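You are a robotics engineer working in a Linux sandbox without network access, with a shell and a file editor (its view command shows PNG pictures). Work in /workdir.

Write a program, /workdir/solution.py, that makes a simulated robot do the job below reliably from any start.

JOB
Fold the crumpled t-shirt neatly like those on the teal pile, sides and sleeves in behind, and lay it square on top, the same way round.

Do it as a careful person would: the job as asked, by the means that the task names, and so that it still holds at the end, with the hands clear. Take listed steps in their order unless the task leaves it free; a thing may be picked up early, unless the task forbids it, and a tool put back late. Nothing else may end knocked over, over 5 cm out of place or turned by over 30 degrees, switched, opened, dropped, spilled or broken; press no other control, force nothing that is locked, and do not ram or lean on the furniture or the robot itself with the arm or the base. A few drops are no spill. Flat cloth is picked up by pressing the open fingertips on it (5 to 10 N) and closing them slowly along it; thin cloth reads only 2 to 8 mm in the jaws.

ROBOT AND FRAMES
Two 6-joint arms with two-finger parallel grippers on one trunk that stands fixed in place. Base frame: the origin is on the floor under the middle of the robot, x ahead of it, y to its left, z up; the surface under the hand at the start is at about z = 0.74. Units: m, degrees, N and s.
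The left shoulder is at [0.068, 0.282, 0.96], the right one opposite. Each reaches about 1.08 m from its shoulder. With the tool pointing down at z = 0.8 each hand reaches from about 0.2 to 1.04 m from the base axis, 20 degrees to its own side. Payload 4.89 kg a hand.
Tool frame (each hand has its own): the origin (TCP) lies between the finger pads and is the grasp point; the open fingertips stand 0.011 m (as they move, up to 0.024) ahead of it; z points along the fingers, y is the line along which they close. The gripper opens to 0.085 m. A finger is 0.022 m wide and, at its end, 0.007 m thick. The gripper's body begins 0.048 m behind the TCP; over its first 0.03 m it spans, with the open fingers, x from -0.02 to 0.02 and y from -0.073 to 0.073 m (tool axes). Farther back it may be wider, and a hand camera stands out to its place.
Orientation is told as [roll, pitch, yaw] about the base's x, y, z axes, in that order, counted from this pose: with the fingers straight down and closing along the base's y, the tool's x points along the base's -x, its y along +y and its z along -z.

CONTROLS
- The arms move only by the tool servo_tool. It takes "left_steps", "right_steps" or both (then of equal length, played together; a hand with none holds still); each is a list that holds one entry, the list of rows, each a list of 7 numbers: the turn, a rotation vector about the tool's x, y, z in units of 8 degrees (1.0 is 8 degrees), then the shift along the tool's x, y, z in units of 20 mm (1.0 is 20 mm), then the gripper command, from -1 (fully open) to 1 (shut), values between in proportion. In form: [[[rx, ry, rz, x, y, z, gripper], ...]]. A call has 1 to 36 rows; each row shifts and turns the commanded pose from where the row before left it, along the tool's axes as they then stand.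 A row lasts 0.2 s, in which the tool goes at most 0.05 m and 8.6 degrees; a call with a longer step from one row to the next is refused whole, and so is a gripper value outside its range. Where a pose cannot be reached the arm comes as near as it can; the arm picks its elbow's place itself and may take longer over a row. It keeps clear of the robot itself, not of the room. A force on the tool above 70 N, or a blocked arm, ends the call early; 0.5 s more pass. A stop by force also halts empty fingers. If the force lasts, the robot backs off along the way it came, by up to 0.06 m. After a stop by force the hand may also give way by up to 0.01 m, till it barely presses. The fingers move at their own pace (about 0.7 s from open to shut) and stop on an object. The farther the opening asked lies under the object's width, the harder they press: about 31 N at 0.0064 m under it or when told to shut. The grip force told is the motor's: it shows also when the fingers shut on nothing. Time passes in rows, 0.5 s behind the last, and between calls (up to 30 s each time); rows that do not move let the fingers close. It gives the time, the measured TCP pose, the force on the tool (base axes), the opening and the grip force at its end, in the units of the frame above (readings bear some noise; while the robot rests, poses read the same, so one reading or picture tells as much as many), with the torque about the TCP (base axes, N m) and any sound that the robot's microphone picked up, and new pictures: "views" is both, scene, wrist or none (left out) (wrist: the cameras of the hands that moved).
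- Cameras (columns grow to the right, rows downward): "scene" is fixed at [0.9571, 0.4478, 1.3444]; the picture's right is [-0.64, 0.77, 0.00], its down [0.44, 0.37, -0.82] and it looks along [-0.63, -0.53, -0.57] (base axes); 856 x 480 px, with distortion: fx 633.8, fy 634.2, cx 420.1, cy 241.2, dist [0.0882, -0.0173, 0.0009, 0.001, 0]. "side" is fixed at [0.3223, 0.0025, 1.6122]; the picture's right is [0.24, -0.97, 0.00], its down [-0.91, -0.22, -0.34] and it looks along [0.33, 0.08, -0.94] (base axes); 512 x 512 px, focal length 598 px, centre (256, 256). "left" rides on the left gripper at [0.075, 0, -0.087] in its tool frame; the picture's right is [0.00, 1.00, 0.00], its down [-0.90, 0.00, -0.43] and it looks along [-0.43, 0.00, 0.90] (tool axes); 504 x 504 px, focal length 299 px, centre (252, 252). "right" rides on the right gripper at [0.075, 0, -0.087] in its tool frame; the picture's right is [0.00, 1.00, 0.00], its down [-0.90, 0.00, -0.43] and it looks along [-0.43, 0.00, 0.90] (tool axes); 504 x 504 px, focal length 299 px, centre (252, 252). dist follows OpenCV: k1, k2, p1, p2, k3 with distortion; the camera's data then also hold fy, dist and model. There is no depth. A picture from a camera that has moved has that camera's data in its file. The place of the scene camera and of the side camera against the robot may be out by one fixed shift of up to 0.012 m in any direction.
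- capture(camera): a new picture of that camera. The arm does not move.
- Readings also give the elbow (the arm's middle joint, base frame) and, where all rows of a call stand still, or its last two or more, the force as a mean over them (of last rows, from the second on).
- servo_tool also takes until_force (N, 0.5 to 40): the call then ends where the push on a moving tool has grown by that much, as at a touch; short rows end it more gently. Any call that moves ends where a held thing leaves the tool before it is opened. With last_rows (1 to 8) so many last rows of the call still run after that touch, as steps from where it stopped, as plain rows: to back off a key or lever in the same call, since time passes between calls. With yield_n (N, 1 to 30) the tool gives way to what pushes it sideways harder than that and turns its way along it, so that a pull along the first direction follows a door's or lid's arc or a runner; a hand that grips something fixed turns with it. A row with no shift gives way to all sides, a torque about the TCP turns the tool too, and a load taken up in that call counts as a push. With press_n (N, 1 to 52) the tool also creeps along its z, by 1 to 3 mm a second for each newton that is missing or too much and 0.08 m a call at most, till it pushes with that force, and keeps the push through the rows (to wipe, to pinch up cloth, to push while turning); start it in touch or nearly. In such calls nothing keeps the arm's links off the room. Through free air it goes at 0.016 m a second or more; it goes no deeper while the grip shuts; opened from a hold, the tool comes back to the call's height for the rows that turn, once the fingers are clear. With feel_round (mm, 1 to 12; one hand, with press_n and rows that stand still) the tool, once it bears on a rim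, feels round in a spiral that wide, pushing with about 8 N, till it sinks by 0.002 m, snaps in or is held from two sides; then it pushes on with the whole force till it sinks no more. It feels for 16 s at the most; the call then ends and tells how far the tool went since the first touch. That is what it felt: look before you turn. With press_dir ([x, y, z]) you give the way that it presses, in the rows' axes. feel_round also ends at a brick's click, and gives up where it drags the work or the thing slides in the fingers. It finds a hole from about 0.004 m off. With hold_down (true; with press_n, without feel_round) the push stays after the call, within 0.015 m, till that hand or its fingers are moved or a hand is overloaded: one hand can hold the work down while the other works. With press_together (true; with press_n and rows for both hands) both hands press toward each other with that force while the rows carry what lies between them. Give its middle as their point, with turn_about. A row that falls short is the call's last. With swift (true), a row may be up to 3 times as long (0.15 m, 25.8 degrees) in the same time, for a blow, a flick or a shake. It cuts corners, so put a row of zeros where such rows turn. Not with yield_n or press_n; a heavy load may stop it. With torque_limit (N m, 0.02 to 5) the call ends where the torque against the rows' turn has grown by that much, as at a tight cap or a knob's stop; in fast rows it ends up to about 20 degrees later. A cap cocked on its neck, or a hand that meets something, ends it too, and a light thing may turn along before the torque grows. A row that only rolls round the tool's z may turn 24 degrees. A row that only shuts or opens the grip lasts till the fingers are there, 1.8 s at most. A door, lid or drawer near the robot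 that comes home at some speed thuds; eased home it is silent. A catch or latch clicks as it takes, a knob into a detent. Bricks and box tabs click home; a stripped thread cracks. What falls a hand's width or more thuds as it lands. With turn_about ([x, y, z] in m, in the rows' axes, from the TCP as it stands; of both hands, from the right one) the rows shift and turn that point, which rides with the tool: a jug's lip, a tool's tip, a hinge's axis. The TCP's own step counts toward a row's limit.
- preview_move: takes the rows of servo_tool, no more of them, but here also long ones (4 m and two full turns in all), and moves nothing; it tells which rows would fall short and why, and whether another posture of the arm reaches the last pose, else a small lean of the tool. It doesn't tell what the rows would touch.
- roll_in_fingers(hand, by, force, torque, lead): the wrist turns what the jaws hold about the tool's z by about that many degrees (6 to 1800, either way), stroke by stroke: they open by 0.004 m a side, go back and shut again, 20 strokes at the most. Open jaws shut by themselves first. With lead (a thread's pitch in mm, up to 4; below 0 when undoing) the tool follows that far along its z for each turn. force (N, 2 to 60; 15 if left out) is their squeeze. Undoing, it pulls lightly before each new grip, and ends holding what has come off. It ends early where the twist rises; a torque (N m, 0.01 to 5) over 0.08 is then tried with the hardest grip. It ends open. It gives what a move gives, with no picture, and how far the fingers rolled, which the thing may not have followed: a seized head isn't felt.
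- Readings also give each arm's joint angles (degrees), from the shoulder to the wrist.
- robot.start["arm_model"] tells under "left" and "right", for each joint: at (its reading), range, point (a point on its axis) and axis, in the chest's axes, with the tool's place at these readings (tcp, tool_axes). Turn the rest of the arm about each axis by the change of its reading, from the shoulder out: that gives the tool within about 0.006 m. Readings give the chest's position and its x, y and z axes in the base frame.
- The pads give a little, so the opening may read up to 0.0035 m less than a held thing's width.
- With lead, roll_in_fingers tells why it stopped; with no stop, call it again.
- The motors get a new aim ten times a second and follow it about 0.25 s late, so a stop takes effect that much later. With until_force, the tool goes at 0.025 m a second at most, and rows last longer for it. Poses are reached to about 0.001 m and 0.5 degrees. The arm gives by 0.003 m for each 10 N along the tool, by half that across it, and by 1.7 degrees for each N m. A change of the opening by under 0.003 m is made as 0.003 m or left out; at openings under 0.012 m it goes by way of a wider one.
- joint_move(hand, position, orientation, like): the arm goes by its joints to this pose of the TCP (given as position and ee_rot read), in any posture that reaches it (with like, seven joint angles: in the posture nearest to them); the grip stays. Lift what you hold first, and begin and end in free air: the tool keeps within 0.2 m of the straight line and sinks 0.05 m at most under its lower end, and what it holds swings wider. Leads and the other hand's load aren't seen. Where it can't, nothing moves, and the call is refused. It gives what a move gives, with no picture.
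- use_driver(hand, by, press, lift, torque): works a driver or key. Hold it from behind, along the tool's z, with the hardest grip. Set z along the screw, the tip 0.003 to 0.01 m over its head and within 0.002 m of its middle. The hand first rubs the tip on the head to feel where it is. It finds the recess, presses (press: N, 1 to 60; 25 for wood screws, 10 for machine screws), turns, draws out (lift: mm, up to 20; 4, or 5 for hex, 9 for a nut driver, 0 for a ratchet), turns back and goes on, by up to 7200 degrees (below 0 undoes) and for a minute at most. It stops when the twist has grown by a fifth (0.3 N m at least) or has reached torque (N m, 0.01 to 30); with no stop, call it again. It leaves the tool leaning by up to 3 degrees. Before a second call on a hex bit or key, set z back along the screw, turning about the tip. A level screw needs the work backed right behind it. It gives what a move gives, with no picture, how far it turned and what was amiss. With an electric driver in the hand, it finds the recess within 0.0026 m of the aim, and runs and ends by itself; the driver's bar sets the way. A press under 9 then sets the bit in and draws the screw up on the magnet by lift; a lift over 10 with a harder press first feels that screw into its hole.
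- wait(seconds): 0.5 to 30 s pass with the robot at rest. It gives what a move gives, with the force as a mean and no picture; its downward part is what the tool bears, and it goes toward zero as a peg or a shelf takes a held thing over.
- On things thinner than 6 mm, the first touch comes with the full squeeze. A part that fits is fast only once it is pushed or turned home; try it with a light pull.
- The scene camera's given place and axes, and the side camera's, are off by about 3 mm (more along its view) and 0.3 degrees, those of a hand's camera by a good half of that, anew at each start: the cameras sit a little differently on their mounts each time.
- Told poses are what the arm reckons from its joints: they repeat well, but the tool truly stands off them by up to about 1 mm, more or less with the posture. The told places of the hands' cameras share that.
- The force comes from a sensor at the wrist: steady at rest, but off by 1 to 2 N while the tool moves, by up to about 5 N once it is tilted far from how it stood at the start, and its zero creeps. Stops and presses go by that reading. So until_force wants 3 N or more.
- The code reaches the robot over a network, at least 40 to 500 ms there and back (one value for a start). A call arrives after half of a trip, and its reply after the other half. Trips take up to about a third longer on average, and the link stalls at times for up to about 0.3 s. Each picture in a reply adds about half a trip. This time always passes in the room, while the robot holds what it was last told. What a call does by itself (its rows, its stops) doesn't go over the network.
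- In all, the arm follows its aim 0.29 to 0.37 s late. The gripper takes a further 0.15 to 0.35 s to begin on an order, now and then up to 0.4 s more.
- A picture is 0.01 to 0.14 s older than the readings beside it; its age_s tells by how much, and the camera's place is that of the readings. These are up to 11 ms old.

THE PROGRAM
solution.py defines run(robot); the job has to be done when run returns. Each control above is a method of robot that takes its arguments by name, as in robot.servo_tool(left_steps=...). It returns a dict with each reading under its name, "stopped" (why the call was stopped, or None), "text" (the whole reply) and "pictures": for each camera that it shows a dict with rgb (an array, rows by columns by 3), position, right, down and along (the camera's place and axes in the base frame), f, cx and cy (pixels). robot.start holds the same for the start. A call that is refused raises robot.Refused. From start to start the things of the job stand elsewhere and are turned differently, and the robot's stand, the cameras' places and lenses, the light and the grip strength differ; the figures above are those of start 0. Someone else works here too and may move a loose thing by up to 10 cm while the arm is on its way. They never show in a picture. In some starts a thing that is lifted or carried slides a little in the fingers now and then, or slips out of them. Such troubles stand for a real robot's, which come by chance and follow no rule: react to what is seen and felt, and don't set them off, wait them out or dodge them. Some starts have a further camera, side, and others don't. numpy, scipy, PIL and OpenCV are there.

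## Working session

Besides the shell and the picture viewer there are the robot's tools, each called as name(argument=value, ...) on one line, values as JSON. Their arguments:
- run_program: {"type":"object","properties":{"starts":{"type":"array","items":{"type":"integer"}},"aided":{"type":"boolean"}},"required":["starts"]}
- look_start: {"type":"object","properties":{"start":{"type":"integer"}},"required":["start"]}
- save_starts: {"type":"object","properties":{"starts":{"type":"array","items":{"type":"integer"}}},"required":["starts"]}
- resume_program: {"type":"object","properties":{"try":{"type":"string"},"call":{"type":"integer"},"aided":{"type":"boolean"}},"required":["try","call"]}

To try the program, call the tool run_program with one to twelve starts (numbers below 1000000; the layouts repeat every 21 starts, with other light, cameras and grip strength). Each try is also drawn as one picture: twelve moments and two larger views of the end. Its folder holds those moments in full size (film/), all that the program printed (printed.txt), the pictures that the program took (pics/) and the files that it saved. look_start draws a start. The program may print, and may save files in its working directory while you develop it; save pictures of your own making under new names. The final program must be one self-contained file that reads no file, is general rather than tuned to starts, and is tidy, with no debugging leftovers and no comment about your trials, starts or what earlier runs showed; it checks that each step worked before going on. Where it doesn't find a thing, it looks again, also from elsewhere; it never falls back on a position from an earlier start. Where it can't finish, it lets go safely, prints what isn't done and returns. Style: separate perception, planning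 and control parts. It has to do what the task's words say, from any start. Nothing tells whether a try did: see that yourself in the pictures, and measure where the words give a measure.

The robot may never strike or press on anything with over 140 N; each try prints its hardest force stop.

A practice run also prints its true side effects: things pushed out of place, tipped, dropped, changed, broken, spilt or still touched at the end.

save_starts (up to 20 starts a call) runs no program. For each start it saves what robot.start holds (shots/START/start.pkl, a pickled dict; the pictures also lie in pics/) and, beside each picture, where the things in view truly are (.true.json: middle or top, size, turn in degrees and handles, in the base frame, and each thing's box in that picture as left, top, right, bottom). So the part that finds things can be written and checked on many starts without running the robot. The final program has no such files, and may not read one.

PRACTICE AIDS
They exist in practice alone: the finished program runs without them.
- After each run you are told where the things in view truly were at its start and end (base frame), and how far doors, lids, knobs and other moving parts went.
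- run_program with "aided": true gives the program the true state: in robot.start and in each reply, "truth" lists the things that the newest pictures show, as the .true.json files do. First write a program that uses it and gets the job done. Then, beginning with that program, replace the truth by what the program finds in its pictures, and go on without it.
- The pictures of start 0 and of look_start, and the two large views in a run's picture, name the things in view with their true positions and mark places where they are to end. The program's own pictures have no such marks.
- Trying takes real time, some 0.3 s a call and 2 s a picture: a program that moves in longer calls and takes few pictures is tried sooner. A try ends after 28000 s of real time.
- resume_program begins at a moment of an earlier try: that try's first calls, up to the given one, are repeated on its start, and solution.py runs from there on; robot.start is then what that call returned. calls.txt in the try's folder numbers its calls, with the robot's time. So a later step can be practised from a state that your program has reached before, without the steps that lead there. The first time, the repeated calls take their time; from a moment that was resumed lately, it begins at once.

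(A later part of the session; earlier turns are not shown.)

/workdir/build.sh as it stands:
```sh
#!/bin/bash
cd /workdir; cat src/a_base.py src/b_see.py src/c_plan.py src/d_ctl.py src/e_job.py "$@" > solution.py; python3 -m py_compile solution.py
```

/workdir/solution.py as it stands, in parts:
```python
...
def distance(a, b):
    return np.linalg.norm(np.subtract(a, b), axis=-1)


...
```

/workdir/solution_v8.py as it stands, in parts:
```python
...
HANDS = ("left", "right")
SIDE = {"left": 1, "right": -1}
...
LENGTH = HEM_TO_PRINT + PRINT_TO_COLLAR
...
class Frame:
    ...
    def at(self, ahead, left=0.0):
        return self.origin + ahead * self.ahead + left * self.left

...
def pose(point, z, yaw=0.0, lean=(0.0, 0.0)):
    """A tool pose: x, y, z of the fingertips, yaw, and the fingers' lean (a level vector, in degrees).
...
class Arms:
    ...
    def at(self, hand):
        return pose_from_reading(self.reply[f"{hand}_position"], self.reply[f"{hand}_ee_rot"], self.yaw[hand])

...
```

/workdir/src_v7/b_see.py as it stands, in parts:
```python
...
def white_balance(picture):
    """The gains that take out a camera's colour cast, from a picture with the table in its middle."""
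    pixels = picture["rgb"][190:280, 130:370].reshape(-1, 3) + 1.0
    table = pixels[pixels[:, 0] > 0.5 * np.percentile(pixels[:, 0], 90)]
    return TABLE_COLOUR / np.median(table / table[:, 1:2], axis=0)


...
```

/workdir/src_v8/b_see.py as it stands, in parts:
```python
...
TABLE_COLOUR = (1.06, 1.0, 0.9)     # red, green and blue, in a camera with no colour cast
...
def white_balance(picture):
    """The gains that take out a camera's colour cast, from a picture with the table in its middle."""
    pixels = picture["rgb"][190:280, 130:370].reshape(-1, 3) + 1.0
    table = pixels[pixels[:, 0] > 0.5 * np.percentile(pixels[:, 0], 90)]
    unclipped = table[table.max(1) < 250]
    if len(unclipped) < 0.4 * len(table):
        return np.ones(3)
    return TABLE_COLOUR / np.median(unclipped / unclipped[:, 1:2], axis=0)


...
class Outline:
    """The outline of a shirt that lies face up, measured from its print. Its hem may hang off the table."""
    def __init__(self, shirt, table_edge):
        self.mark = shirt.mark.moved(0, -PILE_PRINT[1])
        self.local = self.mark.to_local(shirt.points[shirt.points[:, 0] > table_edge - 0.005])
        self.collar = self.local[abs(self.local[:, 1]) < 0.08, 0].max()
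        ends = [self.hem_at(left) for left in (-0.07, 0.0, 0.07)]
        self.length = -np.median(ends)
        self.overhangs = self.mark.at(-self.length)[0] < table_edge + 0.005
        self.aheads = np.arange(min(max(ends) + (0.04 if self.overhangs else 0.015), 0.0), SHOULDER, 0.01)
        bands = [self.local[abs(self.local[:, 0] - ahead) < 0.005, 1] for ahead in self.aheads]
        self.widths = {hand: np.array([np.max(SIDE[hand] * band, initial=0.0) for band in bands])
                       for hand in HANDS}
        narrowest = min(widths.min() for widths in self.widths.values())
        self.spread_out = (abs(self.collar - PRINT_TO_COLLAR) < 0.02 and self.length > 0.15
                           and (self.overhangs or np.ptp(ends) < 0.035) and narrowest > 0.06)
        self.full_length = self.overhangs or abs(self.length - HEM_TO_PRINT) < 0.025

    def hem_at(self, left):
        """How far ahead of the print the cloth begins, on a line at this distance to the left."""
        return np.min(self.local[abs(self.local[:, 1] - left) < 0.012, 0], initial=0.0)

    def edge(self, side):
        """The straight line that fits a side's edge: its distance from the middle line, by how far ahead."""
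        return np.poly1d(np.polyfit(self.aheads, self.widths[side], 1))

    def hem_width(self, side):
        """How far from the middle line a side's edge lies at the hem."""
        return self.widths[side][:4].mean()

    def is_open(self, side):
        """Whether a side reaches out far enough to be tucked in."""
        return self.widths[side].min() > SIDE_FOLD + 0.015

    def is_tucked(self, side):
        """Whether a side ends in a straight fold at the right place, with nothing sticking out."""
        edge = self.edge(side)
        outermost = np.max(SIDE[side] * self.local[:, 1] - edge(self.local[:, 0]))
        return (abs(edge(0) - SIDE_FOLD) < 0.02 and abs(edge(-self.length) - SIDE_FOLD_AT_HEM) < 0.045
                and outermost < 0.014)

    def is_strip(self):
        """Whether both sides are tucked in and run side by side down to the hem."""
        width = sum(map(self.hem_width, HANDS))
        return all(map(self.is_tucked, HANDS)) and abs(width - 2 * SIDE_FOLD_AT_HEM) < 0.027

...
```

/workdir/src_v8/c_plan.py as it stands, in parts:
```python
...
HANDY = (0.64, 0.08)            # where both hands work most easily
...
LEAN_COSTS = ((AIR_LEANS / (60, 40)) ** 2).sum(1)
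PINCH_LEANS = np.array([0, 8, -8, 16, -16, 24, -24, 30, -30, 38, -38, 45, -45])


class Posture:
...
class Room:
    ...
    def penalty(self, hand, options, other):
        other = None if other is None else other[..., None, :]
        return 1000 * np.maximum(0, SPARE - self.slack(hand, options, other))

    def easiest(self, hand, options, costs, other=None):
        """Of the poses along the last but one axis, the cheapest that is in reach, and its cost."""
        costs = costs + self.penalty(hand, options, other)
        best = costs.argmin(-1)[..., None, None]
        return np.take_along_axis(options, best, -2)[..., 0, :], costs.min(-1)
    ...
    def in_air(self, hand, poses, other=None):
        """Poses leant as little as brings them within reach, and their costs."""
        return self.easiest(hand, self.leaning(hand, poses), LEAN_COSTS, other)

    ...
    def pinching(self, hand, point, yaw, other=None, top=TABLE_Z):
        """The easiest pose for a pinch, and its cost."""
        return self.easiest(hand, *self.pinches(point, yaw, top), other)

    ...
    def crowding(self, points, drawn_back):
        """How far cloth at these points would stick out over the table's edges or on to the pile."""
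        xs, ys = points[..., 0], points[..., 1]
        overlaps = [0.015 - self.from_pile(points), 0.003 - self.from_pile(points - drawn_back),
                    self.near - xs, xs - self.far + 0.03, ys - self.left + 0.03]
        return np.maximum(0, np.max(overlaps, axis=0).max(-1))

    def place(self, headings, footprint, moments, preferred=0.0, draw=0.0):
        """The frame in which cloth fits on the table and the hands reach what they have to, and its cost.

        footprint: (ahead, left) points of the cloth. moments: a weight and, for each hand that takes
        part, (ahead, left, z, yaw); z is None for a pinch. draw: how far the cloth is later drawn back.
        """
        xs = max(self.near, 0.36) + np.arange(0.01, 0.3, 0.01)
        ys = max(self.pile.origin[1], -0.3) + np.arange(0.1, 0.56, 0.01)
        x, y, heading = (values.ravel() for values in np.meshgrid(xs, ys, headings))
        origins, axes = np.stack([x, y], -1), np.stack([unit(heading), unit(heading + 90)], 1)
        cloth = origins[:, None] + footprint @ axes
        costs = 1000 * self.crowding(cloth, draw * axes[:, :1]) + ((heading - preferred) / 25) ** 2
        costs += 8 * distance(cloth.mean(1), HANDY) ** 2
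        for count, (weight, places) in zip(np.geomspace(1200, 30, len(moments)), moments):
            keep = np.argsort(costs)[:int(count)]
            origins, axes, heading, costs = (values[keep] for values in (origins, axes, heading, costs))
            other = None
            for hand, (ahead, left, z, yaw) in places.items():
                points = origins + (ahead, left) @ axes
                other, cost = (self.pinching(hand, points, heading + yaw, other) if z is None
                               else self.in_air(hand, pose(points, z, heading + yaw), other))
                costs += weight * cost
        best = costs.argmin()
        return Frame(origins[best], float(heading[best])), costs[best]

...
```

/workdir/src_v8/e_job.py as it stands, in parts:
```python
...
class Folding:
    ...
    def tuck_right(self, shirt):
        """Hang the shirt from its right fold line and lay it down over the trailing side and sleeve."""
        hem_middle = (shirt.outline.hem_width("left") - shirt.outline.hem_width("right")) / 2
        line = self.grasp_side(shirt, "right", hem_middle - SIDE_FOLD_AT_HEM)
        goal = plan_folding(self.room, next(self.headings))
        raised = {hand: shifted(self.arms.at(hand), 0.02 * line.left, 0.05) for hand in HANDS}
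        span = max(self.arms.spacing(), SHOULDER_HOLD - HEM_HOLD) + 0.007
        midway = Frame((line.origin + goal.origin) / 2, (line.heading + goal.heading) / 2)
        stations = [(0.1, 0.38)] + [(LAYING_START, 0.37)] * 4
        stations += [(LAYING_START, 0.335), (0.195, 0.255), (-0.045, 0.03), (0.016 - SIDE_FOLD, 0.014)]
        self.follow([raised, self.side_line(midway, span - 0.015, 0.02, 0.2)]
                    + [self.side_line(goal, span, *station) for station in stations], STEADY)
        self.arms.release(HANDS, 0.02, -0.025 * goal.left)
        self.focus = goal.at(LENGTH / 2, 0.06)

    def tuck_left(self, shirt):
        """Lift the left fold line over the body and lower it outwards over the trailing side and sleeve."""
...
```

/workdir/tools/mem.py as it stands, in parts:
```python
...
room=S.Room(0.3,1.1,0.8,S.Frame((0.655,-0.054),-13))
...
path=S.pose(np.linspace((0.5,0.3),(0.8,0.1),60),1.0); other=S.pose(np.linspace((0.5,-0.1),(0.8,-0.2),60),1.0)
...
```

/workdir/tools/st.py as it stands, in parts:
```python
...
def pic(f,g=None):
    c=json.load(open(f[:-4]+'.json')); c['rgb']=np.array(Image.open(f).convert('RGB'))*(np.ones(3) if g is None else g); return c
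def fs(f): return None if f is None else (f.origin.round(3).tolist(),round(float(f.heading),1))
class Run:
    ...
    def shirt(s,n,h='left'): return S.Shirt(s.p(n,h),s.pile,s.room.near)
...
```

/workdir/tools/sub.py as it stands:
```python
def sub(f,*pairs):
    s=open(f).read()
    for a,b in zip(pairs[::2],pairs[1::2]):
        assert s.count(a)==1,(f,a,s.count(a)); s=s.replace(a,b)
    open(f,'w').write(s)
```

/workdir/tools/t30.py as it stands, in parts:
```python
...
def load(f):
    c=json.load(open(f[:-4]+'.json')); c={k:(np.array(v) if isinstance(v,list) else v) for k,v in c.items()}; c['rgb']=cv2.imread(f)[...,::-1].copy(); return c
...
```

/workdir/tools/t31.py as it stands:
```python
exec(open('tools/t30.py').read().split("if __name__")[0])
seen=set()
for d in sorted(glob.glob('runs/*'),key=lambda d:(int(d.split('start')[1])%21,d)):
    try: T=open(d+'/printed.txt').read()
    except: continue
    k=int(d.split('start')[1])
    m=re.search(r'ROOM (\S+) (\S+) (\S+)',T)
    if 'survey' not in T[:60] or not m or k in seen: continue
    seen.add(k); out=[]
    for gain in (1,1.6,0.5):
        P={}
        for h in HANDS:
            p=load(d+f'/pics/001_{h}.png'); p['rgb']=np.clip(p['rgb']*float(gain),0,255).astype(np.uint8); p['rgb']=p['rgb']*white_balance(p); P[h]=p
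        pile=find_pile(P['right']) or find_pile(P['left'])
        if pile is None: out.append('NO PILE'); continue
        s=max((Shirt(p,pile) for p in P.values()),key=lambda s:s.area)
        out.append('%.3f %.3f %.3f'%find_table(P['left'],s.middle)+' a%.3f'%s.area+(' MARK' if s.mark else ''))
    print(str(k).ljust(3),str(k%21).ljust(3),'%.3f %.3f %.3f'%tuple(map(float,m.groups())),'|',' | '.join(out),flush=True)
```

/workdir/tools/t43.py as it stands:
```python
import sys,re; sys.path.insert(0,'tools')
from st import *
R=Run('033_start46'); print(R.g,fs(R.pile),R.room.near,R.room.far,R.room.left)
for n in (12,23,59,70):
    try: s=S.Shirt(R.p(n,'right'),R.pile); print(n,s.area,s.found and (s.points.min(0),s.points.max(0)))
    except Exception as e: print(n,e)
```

View /workdir/view/a.jpg

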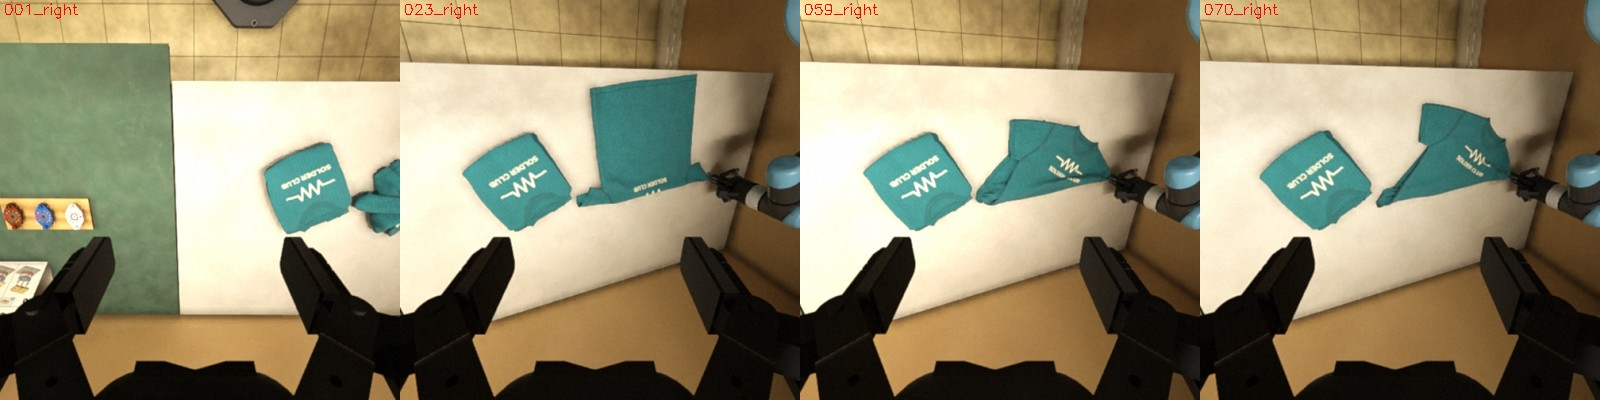

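```bash
cd /workdir; cat > tools/t44.py <<'E'
import sys,re,os; sys.path.insert(0,'tools')
from st import *
def wb(p,thr,clip):
    pixels=p["rgb"][190:280,130:370].reshape(-1,3)+1.0
    table=pixels[pixels[:,0]>thr*np.percentile(pixels[:,0],90)]
    un=table[table.max(1)<250] if clip else table
    if len(un)<0.4*len(table): return np.ones(3),len(un)/len(table)
    return S.TABLE_COLOUR/np.median(un/un[:,1:2],axis=0),len(un)/len(table)
seen=set(); rows=[]
for d in sorted(os.listdir('runs'))[::-1]:
    s=d.split('start')[-1]
    if s in seen or not os.path.exists(f'runs/{d}/pics/001_left.png') or not os.path.exists(f'runs/{d}/pics/001_right.png'): continue
    if json.load(open(f'runs/{d}/pics/001_left.json'))['position'][2]<1.33: continue
    if d[:3] in('032','036','037'): continue
    seen.add(s)
    for h in S.HANDS:
        p=pic(f'runs/{d}/pics/001_{h}.png'); rgb=p['rgb'][:283]+1
        red=2*rgb[...,0]/(rgb[...,1]+rgb[...,2]); m=(red<0.55)&(rgb[...,2]>0.7*rgb[...,1])&(rgb[...,1]>30)
        out=f'{d} {h[0]} '
        for thr,clip in((0.5,False),(0.5,True),(0.75,True)):
            g,u=wb(p,thr,clip); c=rgb[m]*g
            v=2*c[:,0]/(c[:,1]+c[:,2])+1.3*np.maximum(0,c[:,2]/c[:,1]-0.97)
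            out+=f'| {g[0]:.2f} {g[2]:.2f} u{u:.2f} teal {np.median(v) if len(v) else 0:.2f} '
        print(out)
E
python3 tools/t44.py
```

```text
038_start77 l | 0.98 1.04 u1.00 teal 0.53 | 0.98 1.04 u1.00 teal 0.53 | 0.98 1.03 u1.00 teal 0.52 
038_start77 r | 0.93 1.04 u1.00 teal 0.49 | 0.93 1.05 u0.71 teal 0.49 | 0.93 1.05 u0.69 teal 0.49 
038_start74 l | 0.97 1.04 u1.00 teal 0.55 | 0.97 1.04 u1.00 teal 0.55 | 0.98 1.02 u1.00 teal 0.53 
038_start74 r | 0.98 1.02 u1.00 teal 0.53 | 0.98 1.02 u1.00 teal 0.53 | 0.98 1.02 u1.00 teal 0.53 
038_start67 l | 1.01 0.99 u1.00 teal 0.54 | 1.01 0.99 u1.00 teal 0.54 | 1.01 0.99 u1.00 teal 0.54 
038_start67 r | 1.01 0.97 u1.00 teal 0.54 | 1.01 0.97 u1.00 teal 0.54 | 1.01 0.96 u1.00 teal 0.54 
038_start60 l | 1.07 1.01 u1.00 teal 0.56 | 1.07 1.01 u1.00 teal 0.56 | 1.08 1.00 u1.00 teal 0.54 
038_start60 r | 1.03 0.95 u1.00 teal 0.50 | 1.03 0.95 u1.00 teal 0.50 | 1.03 0.95 u1.00 teal 0.50 
038_start59 l | 1.04 0.99 u1.00 teal 0.50 | 1.04 0.99 u1.00 teal 0.50 | 1.04 0.98 u1.00 teal 0.50 
038_start59 r | 1.07 0.99 u1.00 teal 0.49 | 1.07 0.99 u1.00 teal 0.49 | 1.07 0.99 u1.00 teal 0.49 
038_start58 l | 0.99 1.01 u1.00 teal 0.54 | 0.99 1.01 u0.78 teal 0.54 | 0.99 1.01 u0.75 teal 0.54 
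038_start58 r | 1.02 0.96 u1.00 teal 0.49 | 1.02 0.96 u1.00 teal 0.49 | 1.02 0.95 u1.00 teal 0.49 
038_start54 l | 1.08 0.95 u1.00 teal 0.53 | 1.08 0.95 u1.00 teal 0.53 | 1.09 0.94 u1.00 teal 0.53 
038_start54 r | 1.08 0.94 u1.00 teal 0.50 | 1.08 0.94 u0.99 teal 0.50 | 1.08 0.94 u0.99 teal 0.50 
038_start52 l | 0.95 1.06 u1.00 teal 0.54 | 0.95 1.06 u1.00 teal 0.54 | 0.97 1.05 u1.00 teal 0.53 
038_start52 r | 0.99 1.00 u1.00 teal 0.51 | 0.99 1.00 u1.00 teal 0.51 | 0.99 1.00 u1.00 teal 0.51 
038_start48 l | 1.00 1.02 u1.00 teal 0.52 | 1.00 1.02 u0.99 teal 0.52 | 1.00 1.02 u0.99 teal 0.51 
038_start48 r | 1.00 0.99 u1.00 teal 0.51 | 1.00 0.99 u1.00 teal 0.51 | 1.00 0.99 u1.00 teal 0.51 
038_start45 l | 0.97 1.09 u1.00 teal 0.53 | 0.97 1.09 u1.00 teal 0.53 | 0.99 1.05 u1.00 teal 0.50 
038_start45 r | 1.04 1.02 u1.00 teal 0.48 | 1.04 1.02 u1.00 teal 0.48 | 1.04 1.02 u1.00 teal 0.48 
038_start44 l | 0.95 1.06 u1.00 teal 0.55 | 0.95 1.06 u1.00 teal 0.55 | 0.96 1.04 u1.00 teal 0.54 
038_start44 r | 0.90 1.06 u1.00 teal 0.53 | 0.90 1.06 u1.00 teal 0.53 | 0.90 1.06 u1.00 teal 0.53 
038_start42 l | 0.96 1.06 u1.00 teal 0.56 | 0.96 1.06 u1.00 teal 0.56 | 0.97 1.04 u1.00 teal 0.55 
038_start42 r | 0.98 1.01 u1.00 teal 0.51 | 0.97 1.02 u0.63 teal 0.51 | 0.97 1.02 u0.63 teal 0.51 
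033_start62 l | 0.98 1.04 u1.00 teal 0.55 | 0.98 1.04 u0.98 teal 0.55 | 1.00 1.01 u0.97 teal 0.53 
033_start62 r | 0.96 1.01 u1.00 teal 0.50 | 1.00 1.00 u0.37 teal 0.51 | 1.00 1.00 u0.36 teal 0.51 
033_start61 l | 0.97 1.11 u1.00 teal 0.53 | 0.97 1.11 u1.00 teal 0.53 | 0.97 1.09 u1.00 teal 0.52 
033_start61 r | 1.02 1.03 u1.00 teal 0.50 | 1.02 1.03 u1.00 teal 0.50 | 1.02 1.03 u1.00 teal 0.50 
033_start57 l | 0.96 1.04 u1.00 teal 0.56 | 0.96 1.04 u1.00 teal 0.56 | 0.97 1.01 u1.00 teal 0.54 
033_start57 r | 0.97 1.00 u1.00 teal 0.54 | 0.97 1.00 u1.00 teal 0.54 | 0.97 1.00 u1.00 teal 0.54 
033_start56 l | 0.95 1.04 u1.00 teal 0.51 | 0.95 1.04 u1.00 teal 0.51 | 0.95 1.04 u1.00 teal 0.51 
033_start56 r | 1.04 0.97 u1.00 teal 0.49 | 1.04 0.97 u0.99 teal 0.49 | 1.04 0.97 u0.99 teal 0.49 
033_start55 l | 1.00 1.07 u1.00 teal 0.52 | 1.00 1.07 u1.00 teal 0.52 | 1.01 1.04 u1.00 teal 0.50 
033_start55 r | 1.05 1.01 u1.00 teal 0.48 | 1.05 1.01 u1.00 teal 0.48 | 1.05 1.01 u1.00 teal 0.48 
033_start53 l | 0.91 1.09 u1.00 teal 0.57 | 0.89 1.10 u0.71 teal 0.57 | 0.91 1.09 u0.58 teal 0.57 
033_start53 r | 0.95 1.05 u1.00 teal 0.54 | 0.95 1.05 u1.00 teal 0.54 | 0.95 1.05 u1.00 teal 0.54 
033_start51 l | 1.01 1.03 u1.00 teal 0.54 | 1.01 1.03 u1.00 teal 0.54 | 1.02 1.01 u1.00 teal 0.53 
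033_start51 r | 1.04 0.97 u1.00 teal 0.52 | 1.04 0.97 u1.00 teal 0.52 | 1.04 0.97 u1.00 teal 0.52 
033_start50 l | 1.01 0.99 u1.00 teal 0.54 | 1.01 0.99 u0.99 teal 0.54 | 1.01 0.98 u0.99 teal 0.53 
033_start50 r | 1.06 0.90 u1.00 teal 0.54 | 1.00 1.00 u0.20 teal 0.54 | 1.00 1.00 u0.05 teal 0.54 
033_start49 l | 1.02 1.05 u1.00 teal 0.53 | 1.02 1.05 u1.00 teal 0.53 | 1.03 1.03 u1.00 teal 0.52 
033_start49 r | 0.99 1.01 u1.00 teal 0.48 | 0.99 1.01 u1.00 teal 0.48 | 0.99 1.01 u1.00 teal 0.48 
033_start47 l | 1.01 0.97 u1.00 teal 0.56 | 1.01 0.97 u1.00 teal 0.56 | 1.01 0.96 u1.00 teal 0.55 
033_start47 r | 1.03 1.01 u1.00 teal 0.50 | 1.03 1.01 u1.00 teal 0.50 | 1.03 1.01 u1.00 teal 0.50 
033_start46 l | 1.00 1.01 u1.00 teal 0.51 | 1.00 1.01 u1.00 teal 0.51 | 1.00 1.01 u1.00 teal 0.51 
033_start46 r | 1.06 0.99 u1.00 teal 0.54 | 1.23 1.19 u0.43 teal 0.79 | 1.00 1.00 u0.05 teal 0.51 
033_start43 l | 1.05 0.95 u1.00 teal 0.55 | 1.05 0.95 u0.90 teal 0.55 | 1.05 0.95 u0.90 teal 0.55 
033_start43 r | 1.04 0.94 u1.00 teal 0.56 | 1.18 1.07 u0.44 teal 0.75 | 1.00 1.00 u0.11 teal 0.58 
031_start40 l | 1.04 1.03 u1.00 teal 0.54 | 1.04 1.03 u1.00 teal 0.54 | 1.04 1.02 u1.00 teal 0.53 
031_start40 r | 0.97 1.06 u1.00 teal 0.49 | 0.97 1.06 u1.00 teal 0.49 | 0.97 1.06 u1.00 teal 0.49 
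031_start39 l | 0.97 1.02 u1.00 teal 0.56 | 0.97 1.02 u1.00 teal 0.56 | 0.98 1.01 u1.00 teal 0.55 
031_start39 r | 1.04 0.97 u1.00 teal 0.51 | 1.04 0.97 u1.00 teal 0.51 | 1.04 0.97 u1.00 teal 0.51 
031_start38 l | 1.03 0.94 u1.00 teal 0.52 | 1.03 0.94 u1.00 teal 0.52 | 1.03 0.95 u1.00 teal 0.52 
031_start38 r | 1.06 0.90 u1.00 teal 0.52 | 1.29 1.02 u0.41 teal 0.75 | 1.00 1.00 u0.02 teal 0.60 
031_start37 l | 1.00 0.99 u1.00 teal 0.55 | 1.00 0.99 u1.00 teal 0.55 | 1.00 0.98 u1.00 teal 0.55 
031_start37 r | 1.00 0.97 u1.00 teal 0.52 | 1.00 0.97 u1.00 teal 0.52 | 1.00 0.97 u1.00 teal 0.51 
031_start33 l | 1.04 0.99 u1.00 teal 0.53 | 1.04 0.99 u1.00 teal 0.53 | 1.04 0.99 u1.00 teal 0.53 
031_start33 r | 1.02 0.97 u1.00 teal 0.50 | 1.02 0.97 u0.97 teal 0.50 | 1.02 0.97 u0.97 teal 0.50 
031_start31 l | 1.05 0.97 u1.00 teal 0.54 | 1.05 0.97 u1.00 teal 0.54 | 1.06 0.96 u1.00 teal 0.53 
031_start31 r | 1.05 0.95 u1.00 teal 0.48 | 1.05 0.95 u1.00 teal 0.48 | 1.05 0.95 u1.00 teal 0.48 
031_start27 l | 1.05 0.97 u1.00 teal 0.50 | 1.05 0.97 u1.00 teal 0.50 | 1.05 0.97 u1.00 teal 0.50 
031_start27 r | 1.00 1.00 u1.00 teal 0.50 | 1.00 1.00 u1.00 teal 0.50 | 1.00 0.99 u1.00 teal 0.50 
031_start25 l | 1.04 1.00 u1.00 teal 0.52 | 1.04 1.00 u1.00 teal 0.52 | 1.04 1.00 u1.00 teal 0.52 
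031_start25 r | 1.06 0.98 u1.00 teal 0.50 | 1.06 0.98 u0.99 teal 0.50 | 1.06 0.98 u0.99 teal 0.50 
031_start24 l | 1.00 1.00 u1.00 teal 0.54 | 1.00 1.00 u1.00 teal 0.54 | 1.01 0.98 u1.00 teal 0.52 
031_start24 r | 1.01 1.00 u1.00 teal 0.50 | 1.01 1.00 u1.00 teal 0.50 | 1.01 1.00 u1.00 teal 0.50 
031_start23 l | 1.03 1.00 u1.00 teal 0.58 | 1.03 1.00 u1.00 teal 0.58 | 1.04 0.98 u1.00 teal 0.56 
031_start23 r | 0.99 0.96 u1.00 teal 0.54 | 0.99 0.96 u1.00 teal 0.54 | 0.99 0.96 u1.00 teal 0.54 
031_start22 l | 1.01 0.97 u1.00 teal 0.53 | 1.01 0.97 u1.00 teal 0.53 | 1.02 0.97 u1.00 teal 0.53 
031_start22 r | 1.05 0.96 u1.00 teal 0.50 | 1.05 0.96 u0.99 teal 0.50 | 1.05 0.96 u0.99 teal 0.50 
031_start21 l | 1.01 0.99 u1.00 teal 0.56 | 1.01 0.99 u1.00 teal 0.56 | 1.02 0.98 u1.00 teal 0.55 
031_start21 r | 0.96 0.99 u1.00 teal 0.51 | 0.96 0.99 u1.00 teal 0.51 | 0.96 0.99 u1.00 teal 0.51 
029_start7 l | 0.96 1.06 u1.00 teal 0.53 | 0.96 1.06 u1.00 teal 0.53 | 0.97 1.05 u1.00 teal 0.52 
029_start7 r | 1.01 1.01 u1.00 teal 0.50 | 1.01 1.02 u0.96 teal 0.50 | 1.01 1.02 u0.96 teal 0.50 
029_start4 l | 0.98 1.01 u1.00 teal 0.52 | 0.98 1.01 u1.00 teal 0.52 | 0.98 1.01 u1.00 teal 0.52 
029_start4 r | 1.02 0.98 u1.00 teal 0.51 | 1.02 0.98 u0.99 teal 0.51 | 1.02 0.97 u0.99 teal 0.51 
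029_start2 l | 1.12 0.99 u1.00 teal 0.58 | 1.12 0.99 u1.00 teal 0.58 | 1.13 0.97 u1.00 teal 0.56 
029_start2 r | 0.97 1.02 u1.00 teal 0.53 | 0.97 1.02 u1.00 teal 0.53 | 0.97 1.02 u1.00 teal 0.53 
029_start19 l | 0.86 1.14 u1.00 teal 0.53 | 0.86 1.14 u1.00 teal 0.53 | 0.87 1.12 u1.00 teal 0.51 
029_start19 r | 1.07 0.96 u1.00 teal 0.49 | 1.07 0.96 u1.00 teal 0.49 | 1.07 0.96 u1.00 teal 0.49 
029_start14 l | 0.98 1.02 u1.00 teal 0.53 | 0.98 1.02 u1.00 teal 0.53 | 0.98 1.02 u1.00 teal 0.53 
029_start14 r | 1.02 0.97 u1.00 teal 0.51 | 1.02 0.97 u1.00 teal 0.51 | 1.02 0.96 u1.00 teal 0.51 
029_start10 l | 1.02 1.04 u1.00 teal 0.53 | 1.02 1.04 u1.00 teal 0.53 | 1.02 1.02 u1.00 teal 0.52 
029_start10 r | 0.85 1.14 u1.00 teal 0.00 | 1.00 1.00 u0.04 teal 0.00 | 1.00 1.00 u0.03 teal 0.00 
027_start9 l | 0.97 0.98 u1.00 teal 0.56 | 0.97 0.98 u1.00 teal 0.56 | 0.98 0.97 u1.00 teal 0.55 
027_start9 r | 1.04 0.94 u1.00 teal 0.54 | 1.04 0.94 u1.00 teal 0.54 | 1.04 0.94 u1.00 teal 0.54 
027_start5 l | 1.00 1.03 u1.00 teal 0.55 | 1.00 1.03 u1.00 teal 0.55 | 1.00 1.01 u1.00 teal 0.54 
027_start5 r | 1.00 0.99 u1.00 teal 0.52 | 1.00 0.99 u1.00 teal 0.52 | 1.00 0.99 u1.00 teal 0.52 
027_start15 l | 0.95 1.00 u1.00 teal 0.56 | 0.95 1.00 u1.00 teal 0.56 | 0.96 0.99 u1.00 teal 0.55 
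027_start15 r | 0.99 0.99 u1.00 teal 0.53 | 0.99 0.99 u1.00 teal 0.53 | 0.99 0.99 u1.00 teal 0.53 
027_start11 l | 0.95 1.08 u1.00 teal 0.56 | 0.95 1.08 u1.00 teal 0.56 | 0.96 1.05 u1.00 teal 0.53 
027_start11 r | 0.98 1.03 u1.00 teal 0.53 | 0.98 1.03 u1.00 teal 0.53 | 0.99 1.03 u1.00 teal 0.53 
026_start8 l | 0.99 0.98 u1.00 teal 0.53 | 0.99 0.98 u1.00 teal 0.53 | 0.99 0.98 u1.00 teal 0.53 
026_start8 r | 0.98 0.98 u1.00 teal 0.49 | 0.98 0.98 u1.00 teal 0.49 | 0.98 0.98 u1.00 teal 0.49 
026_start6 l | 1.05 0.96 u1.00 teal 0.51 | 1.05 0.96 u1.00 teal 0.51 | 1.05 0.96 u1.00 teal 0.51 
026_start6 r | 1.01 0.98 u1.00 teal 0.51 | 1.01 0.98 u0.99 teal 0.51 | 1.01 0.98 u0.99 teal 0.51 
026_start20 l | 1.00 1.00 u1.00 teal 0.54 | 1.00 1.00 u1.00 teal 0.54 | 1.01 0.98 u1.00 teal 0.52 
026_start20 r | 1.02 0.96 u1.00 teal 0.51 | 1.02 0.96 u1.00 teal 0.51 | 1.02 0.96 u1.00 teal 0.50 
026_start17 l | 1.05 0.96 u1.00 teal 0.50 | 1.05 0.96 u1.00 teal 0.50 | 1.05 0.96 u1.00 teal 0.50 
026_start17 r | 1.06 0.94 u1.00 teal 0.50 | 1.06 0.94 u1.00 teal 0.50 | 1.06 0.94 u1.00 teal 0.50 
026_start13 l | 0.99 0.99 u1.00 teal 0.53 | 0.99 0.99 u1.00 teal 0.53 | 1.01 0.97 u1.00 teal 0.52 
026_start13 r | 1.04 0.94 u1.00 teal 0.50 | 1.04 0.94 u1.00 teal 0.50 | 1.04 0.94 u1.00 teal 0.50 
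016_start0 l | 0.99 1.04 u1.00 teal 0.54 | 0.99 1.04 u1.00 teal 0.54 | 1.00 1.02 u1.00 teal 0.53 
016_start0 r | 1.03 0.98 u1.00 teal 0.49 | 1.03 0.98 u1.00 teal 0.49 | 1.03 0.98 u1.00 teal 0.49 
```

```bash
cd /workdir; cat > /tmp/ed.py <<'E'
import sys; sys.path.insert(0,'tools')
from sub import sub
sub('src/b_see.py','''    unclipped = table[table.max(1) < 250]
    if len(unclipped) < 0.4 * len(table):
        return np.ones(3)
    return TABLE_COLOUR / np.median(unclipped / unclipped[:, 1:2], axis=0)
''','''    return TABLE_COLOUR / np.median(table / table[:, 1:2], axis=0)
''',
'''        ends = [self.hem_at(left) for left in (-0.07, 0.0, 0.07)]
''','''        foot = self.hem_at(0.0) + 0.04
        ends = [self.hem_at(SIDE[side] * min(most, self.width_at(foot, side) - 0.015))
                for side, most in (("right", 0.07), ("left", 0.0), ("left", 0.07))]
''',
'''        bands = [self.local[abs(self.local[:, 0] - ahead) < 0.005, 1] for ahead in self.aheads]
        self.widths = {hand: np.array([np.max(SIDE[hand] * band, initial=0.0) for band in bands])
                       for hand in HANDS}
''','''        self.widths = {side: np.array([self.width_at(ahead, side) for ahead in self.aheads]) for side in HANDS}
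''',
'narrowest > 0.06)','narrowest > 0.045)',
'''    def edge(self, side):
''','''    def width_at(self, ahead, side):
        """How far the cloth reaches out to a side, on a line this far ahead of the print."""
        return np.max(SIDE[side] * self.local[abs(self.local[:, 0] - ahead) < 0.005, 1], initial=0.0)

    def edge(self, side):
''')
sub('src/b_see.py','''        foot = self.hem_at(0.0) + 0.04
        ends = [self.hem_at(SIDE[side] * min(most, self.width_at(foot, side) - 0.015))
                for side, most in (("right", 0.07), ("left", 0.0), ("left", 0.07))]
''','''        left, right = (min(0.07, self.width_at(self.hem_at(0.0) + 0.04, side) - 0.015) for side in HANDS)
        ends = [self.hem_at(line) for line in (-right, 0.0, left)]
''','''        self.widths = {side: np.array([self.width_at(ahead, side) for ahead in self.aheads]) for side in HANDS}
''','''        self.widths = {side: np.array([self.width_at(ahead, side) for ahead in self.aheads])
                       for side in HANDS}
''')
sub('src/c_plan.py','''            other = None
            for hand, (ahead, left, z, yaw) in places.items():
                points = origins + (ahead, left) @ axes
                other, cost = (self.pinching(hand, points, heading + yaw, other) if z is None
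                               else self.in_air(hand, pose(points, z, heading + yaw), other))
                costs += weight * cost
''','''            for first in range(0, len(costs), BATCH):
                batch = slice(first, first + BATCH)
                costs[batch] += weight * self.effort(places, origins[batch], axes[batch], heading[batch])
''',
'''    def place(self, headings,''','''    def effort(self, places, origins, axes, headings):
        """For each of some frames, the cost of having the hands at these places in it."""
        total, other = 0.0, None
        for hand, (ahead, left, z, yaw) in places.items():
            points = origins + (ahead, left) @ axes
            other, cost = (self.pinching(hand, points, headings + yaw, other) if z is None
                           else self.in_air(hand, pose(points, z, headings + yaw), other))
            total = total + cost
        return total

    def place(self, headings,''',
'''PINCH_LEANS = np.array([0, 8, -8, 16, -16, 24, -24, 30, -30, 38, -38, 45, -45])
''','''PINCH_LEANS = np.array([0, 8, -8, 16, -16, 24, -24, 30, -30, 38, -38, 45, -45])
BATCH = 25                      # frames weighed at a time, which bounds the memory taken
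''')
sub('src/e_job.py','''        self.focus = goal.at(LENGTH / 2, 0.06)
''','''        self.focus = goal.at(LENGTH / 2, 0.06)
        self.corner = goal.heading + 55
''')
E
python3 /tmp/ed.py; ./build.sh; python3 tools/mem.py; python3 tools/st.py 038_start48 42 52 300 307 313; python3 tools/t43.py
cat > tools/t45.py <<'E'
# old and new outline on all looks
import sys,os; sys.path.insert(0,'tools')
from st import *
import solution_v8 as O
O.white_balance=S.white_balance
def state(o):
    if o is None: return None
    if not o.spread_out: return 'unspread'
    return (bool(o.full_length),bool(o.is_strip()),bool(o.is_tucked('right')),bool(o.is_open('left')),bool(o.is_open('right')),round(o.hem_width('left'),3),round(o.hem_width('right'),3))
n=0
for d in sorted(os.listdir('runs')):
    if d[:3] not in('031','033','038'): continue
    R=Run(d)
    for f in sorted(glob.glob(f'runs/{d}/pics/*_left.png')):
        k=int(f.split('/')[-1][:3])
        if k<1 or json.load(open(f[:-4]+'.json'))['position'][2]<1.33: continue
        s=R.shirt(k); n+=1
        if k==2 and (not s.found or s.mark): print(d,'first look',s.found,fs(s.mark))
        if not s.found or not s.mark: continue
        a,b=state(O.Outline(s,R.room.near)),state(s.outline)
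        if a!=b: print(d,k,a,'->',b,flush=True)
print(n)
E
python3 tools/t45.py
```

```text
rss after import 96
trail peak MB 65 s 2.68 (array([0.39 , 0.116]), 40.0)
spread peak MB 149 s 3.80 (array([0.42 , 0.346]), -5.0)
folding peak MB 89 s 10.47 (array([0.39 , 0.086]), 35.0)
shirt peak MB 60 s 0.09 
pile peak MB 60 s 0.29 (array([ 0.65387281, -0.05752361]), np.float64(-13.5))
table peak MB 60 s 0.09 
along peak MB 67 s 0.14 
pair peak MB 36 s 0.05 
rss 260
0.4860000000000003 1.244000000000001 0.9560000000000015 ([0.802, 0.078], 17.5)
42 SHIRT area 0.112 whole True mark ([0.71, 0.47], -2.0) hem ([0.494, 0.476], -0.7) corners [[0.492, 0.316], [0.496, 0.636]]
  OUTLINE collar 0.114 length 0.216 spread True | left print 0.207 hem 0.160 min 0.163 out 0.010 tucked False | right print 0.190 hem 0.156 min 0.158 out 0.016 tucked False
52 SHIRT area 0.126 whole True mark ([0.864, 0.432], 41.0) hem None corners [[0.6, 0.19], [0.694, 0.634]]
  OUTLINE collar 0.119 length 0.357 spread True | left print 0.231 hem 0.174 min 0.187 out 0.036 tucked False | right print 0.086 hem 0.055 min 0.055 out 0.007 tucked True
300 SHIRT area 0.124 whole True mark ([0.86, 0.43], 43.5) hem None corners [[0.622, 0.162], [0.67, 0.58]]
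  OUTLINE collar 0.119 length 0.355 spread True | left print 0.218 hem 0.170 min 0.169 out 0.030 tucked False | right print 0.090 hem 0.064 min 0.056 out 0.003 tucked True
307 SHIRT area 0.083 whole True mark ([0.854, 0.444], 42.5) hem None corners [[0.606, 0.182], [0.524, 0.292]]
  OUTLINE collar 0.113 length 0.359 spread True | left print 0.091 hem 0.105 min 0.085 out 0.013 tucked True | right print 0.085 hem 0.082 min 0.073 out 0.004 tucked True
313 SHIRT area 0.079 whole True mark ([0.746, 0.348], 41.5) hem None corners [[0.48, 0.106], [0.478, 0.232]]
  OUTLINE collar 0.118 length 0.355 spread True | left print 0.094 hem 0.083 min 0.068 out 0.010 tucked True | right print 0.084 hem 0.082 min 0.077 out 0.003 tucked True
{'left': array([1.00218182, 1.        , 1.01392405]), 'right': array([1.06      , 1.        , 0.98534483])} ([0.82, 0.041], 25.5) 0.5320000000000004 1.2900000000000011 0.9300000000000015
12 0.027947999999999997 (array([0.676, 0.184]), array([0.83399999, 0.44600001]))
23 0.128432 (array([0.55000001, 0.208     ]), array([0.92799997, 0.72000003]))
59 0.085172 (array([0.66799998, 0.2       ]), array([0.91799998, 0.72600001]))
70 0.091848 (array([0.62800002, 0.20200001]), array([0.92000002, 0.73199999]))
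031_start25 66 (True, True, True, False, False, np.float64(0.096), np.float64(0.082)) -> (True, True, True, False, False, np.float64(0.097), np.float64(0.081))
031_start27 66 (True, True, True, False, False, np.float64(0.096), np.float64(0.089)) -> (True, True, True, False, False, np.float64(0.091), np.float64(0.088))
038_start48 52 unspread -> (True, False, True, True, False, np.float64(0.199), np.float64(0.056))
038_start48 300 (True, False, True, True, False, np.float64(0.195), np.float64(0.069)) -> (True, False, True, True, False, np.float64(0.191), np.float64(0.062))
038_start48 313 (True, True, True, False, False, np.float64(0.092), np.float64(0.083)) -> (True, True, True, False, False, np.float64(0.084), np.float64(0.082))
038_start67 66 (True, True, True, False, False, np.float64(0.102), np.float64(0.086)) -> (True, True, True, False, False, np.float64(0.096), np.float64(0.085))
278
```

```bash
cd /workdir; cat > /tmp/ed.py <<'E'
import sys; sys.path.insert(0,'tools')
from sub import sub
sub('src/b_see.py','self.hem_at(0.0) + 0.04, side)','self.hem_at(0.0) + 0.1, side)')
sub('src/c_plan.py','''        cloth = origins[:, None] + footprint @ axes
        costs = 1000 * self.crowding(cloth, draw * axes[:, :1]) + ((heading - preferred) / 25) ** 2
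        costs += 8 * distance(cloth.mean(1), HANDY) ** 2
''','''        costs = ((heading - preferred) / 25) ** 2
        for part in batches(len(costs)):
            cloth = origins[part, None] + footprint @ axes[part]
            costs[part] += 1000 * self.crowding(cloth, draw * axes[part, :1])
            costs[part] += 8 * distance(cloth.mean(1), HANDY) ** 2
''','''            for first in range(0, len(costs), BATCH):
                batch = slice(first, first + BATCH)
                costs[batch] += weight * self.effort(places, origins[batch], axes[batch], heading[batch])
''','''            for part in batches(len(costs)):
                costs[part] += weight * self.effort(places, origins[part], axes[part], heading[part])
''','''BATCH = 25                      # frames weighed at a time, which bounds the memory taken
''','''

def batches(count, size=25):
    """Slices that cut a long list of candidates into short ones, which bounds the memory taken."""
    return [slice(first, first + size) for first in range(0, count, size)]
''')
E
python3 /tmp/ed.py; ./build.sh; python3 tools/mem.py; python3 tools/t45.py; python3 tools/t31.py 2>&1 | tail -25 | cut -c1-150; awk 'length>110' solution.py
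```

```text
rss after import 96
trail peak MB 28 s 2.92 (array([0.39 , 0.116]), 40.0)
spread peak MB 28 s 4.08 (array([0.42 , 0.346]), -5.0)
folding peak MB 28 s 10.96 (array([0.39 , 0.086]), 35.0)
shirt peak MB 60 s 0.11 
pile peak MB 60 s 0.31 (array([ 0.65387281, -0.05752361]), np.float64(-13.5))
table peak MB 60 s 0.10 
along peak MB 67 s 0.10 
pair peak MB 36 s 0.05 
rss 176
038_start48 52 unspread -> (True, False, True, True, False, np.float64(0.199), np.float64(0.056))
038_start48 300 (True, False, True, True, False, np.float64(0.195), np.float64(0.069)) -> (True, False, True, True, False, np.float64(0.191), np.float64(0.062))
278
49  7   0.430 1.192 0.576 | 0.432 1.192 0.578 a0.036 | 0.432 1.192 0.578 a0.036 | 0.432 1.192 0.578 a0.036
8   8   0.580 1.342 0.780 | 0.582 1.342 0.780 a0.034 | 0.582 1.342 0.780 a0.034 | 0.582 1.342 0.780 a0.034
50  8   0.578 1.336 0.778 | 0.578 1.338 0.780 a0.035 | 0.578 1.338 0.780 a0.034 | 0.578 1.338 0.780 a0.035
9   9   0.370 1.042 0.726 | 0.370 1.042 0.728 a0.035 | 0.370 1.042 0.728 a0.034 | 0.370 1.042 0.728 a0.035
51  9   0.374 1.046 0.714 | 0.374 1.048 0.728 a0.035 | 0.374 1.048 0.728 a0.034 | 0.374 1.048 0.728 a0.035
10  10  0.434 1.196 0.708 | 0.434 1.198 0.782 a0.035 | 0.434 1.198 0.782 a0.035 | 0.434 1.198 0.782 a0.035
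31  10  0.434 1.196 0.746 | 0.436 1.196 0.776 a0.035 | 0.436 1.196 0.776 a0.034 | 0.436 1.196 0.776 a0.035
11  11  0.374 0.942 0.626 | 0.374 0.944 0.628 a0.023 | 0.374 0.944 0.628 a0.023 | 0.374 0.944 0.628 a0.023
53  11  0.372 0.884 0.470 | 0.372 0.946 0.630 a0.024 | 0.372 0.934 0.630 a0.019 | 0.372 0.946 0.630 a0.024
33  12  0.484 1.246 0.878 | 0.486 1.246 0.880 a0.034 | 0.486 1.246 0.880 a0.034 | 0.486 1.246 0.880 a0.034
13  13  0.430 1.196 0.880 | 0.432 1.196 0.882 a0.035 | 0.432 1.196 0.882 a0.034 | 0.432 1.196 0.882 a0.035
55  13  0.430 1.192 0.872 | 0.430 1.194 0.884 a0.034 | 0.432 1.194 0.884 a0.034 | 0.430 1.194 0.884 a0.034
14  14  0.530 1.292 0.816 | 0.534 1.294 0.830 a0.034 | 0.534 1.294 0.830 a0.033 | 0.534 1.294 0.830 a0.034
56  14  0.532 1.296 0.824 | 0.534 1.296 0.828 a0.034 | 0.536 1.296 0.828 a0.033 | 0.534 1.296 0.828 a0.034
15  15  0.376 0.992 0.576 | 0.376 0.994 0.578 a0.033 | 0.376 0.994 0.578 a0.032 | 0.376 0.994 0.578 a0.033
57  15  0.376 0.994 0.576 | 0.376 0.996 0.578 a0.033 | 0.376 0.996 0.578 a0.032 | 0.376 0.996 0.578 a0.033
37  16  0.476 1.236 0.880 | 0.478 1.236 0.882 a0.035 | 0.478 1.236 0.882 a0.034 | 0.478 1.236 0.882 a0.035
17  17  0.530 1.294 0.932 | 0.532 1.294 0.932 a0.034 | 0.532 1.292 0.932 a0.034 | 0.532 1.294 0.934 a0.034
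38  17  0.526 1.290 0.928 | 0.530 1.290 0.930 a0.034 | 0.530 1.290 0.928 a0.033 | 0.530 1.290 0.930 a0.034
39  18  0.372 1.094 0.580 | 0.372 1.094 0.580 a0.036 | 0.372 1.094 0.580 a0.036 | 0.372 1.094 0.580 a0.036
19  19  0.374 1.146 0.630 | 0.386 1.148 0.632 a0.035 | 0.386 1.148 0.632 a0.034 | 0.386 1.148 0.632 a0.035
40  19  0.374 1.144 0.628 | 0.386 1.146 0.630 a0.035 | 0.386 1.146 0.630 a0.035 | 0.386 1.146 0.630 a0.035
61  19  0.374 1.144 0.596 | 0.382 1.144 0.634 a0.036 | 0.382 1.144 0.634 a0.035 | 0.382 1.146 0.634 a0.036
20  20  0.382 1.142 0.756 | 0.382 1.142 0.826 a0.034 | 0.382 1.142 0.826 a0.033 | 0.382 1.142 0.826 a0.034
62  20  0.382 1.144 0.766 | 0.382 1.144 0.830 a0.034 | 0.382 1.144 0.830 a0.033 | 0.382 1.144 0.830 a0.034
```

```bash
cd /workdir; ./build.sh; rm -rf src_v9; cp -r src src_v9; cp solution.py solution_v9.py; md5sum solution.py
```

```text
622a93c6e680dc47685e7ec47cf15995  solution.py
```

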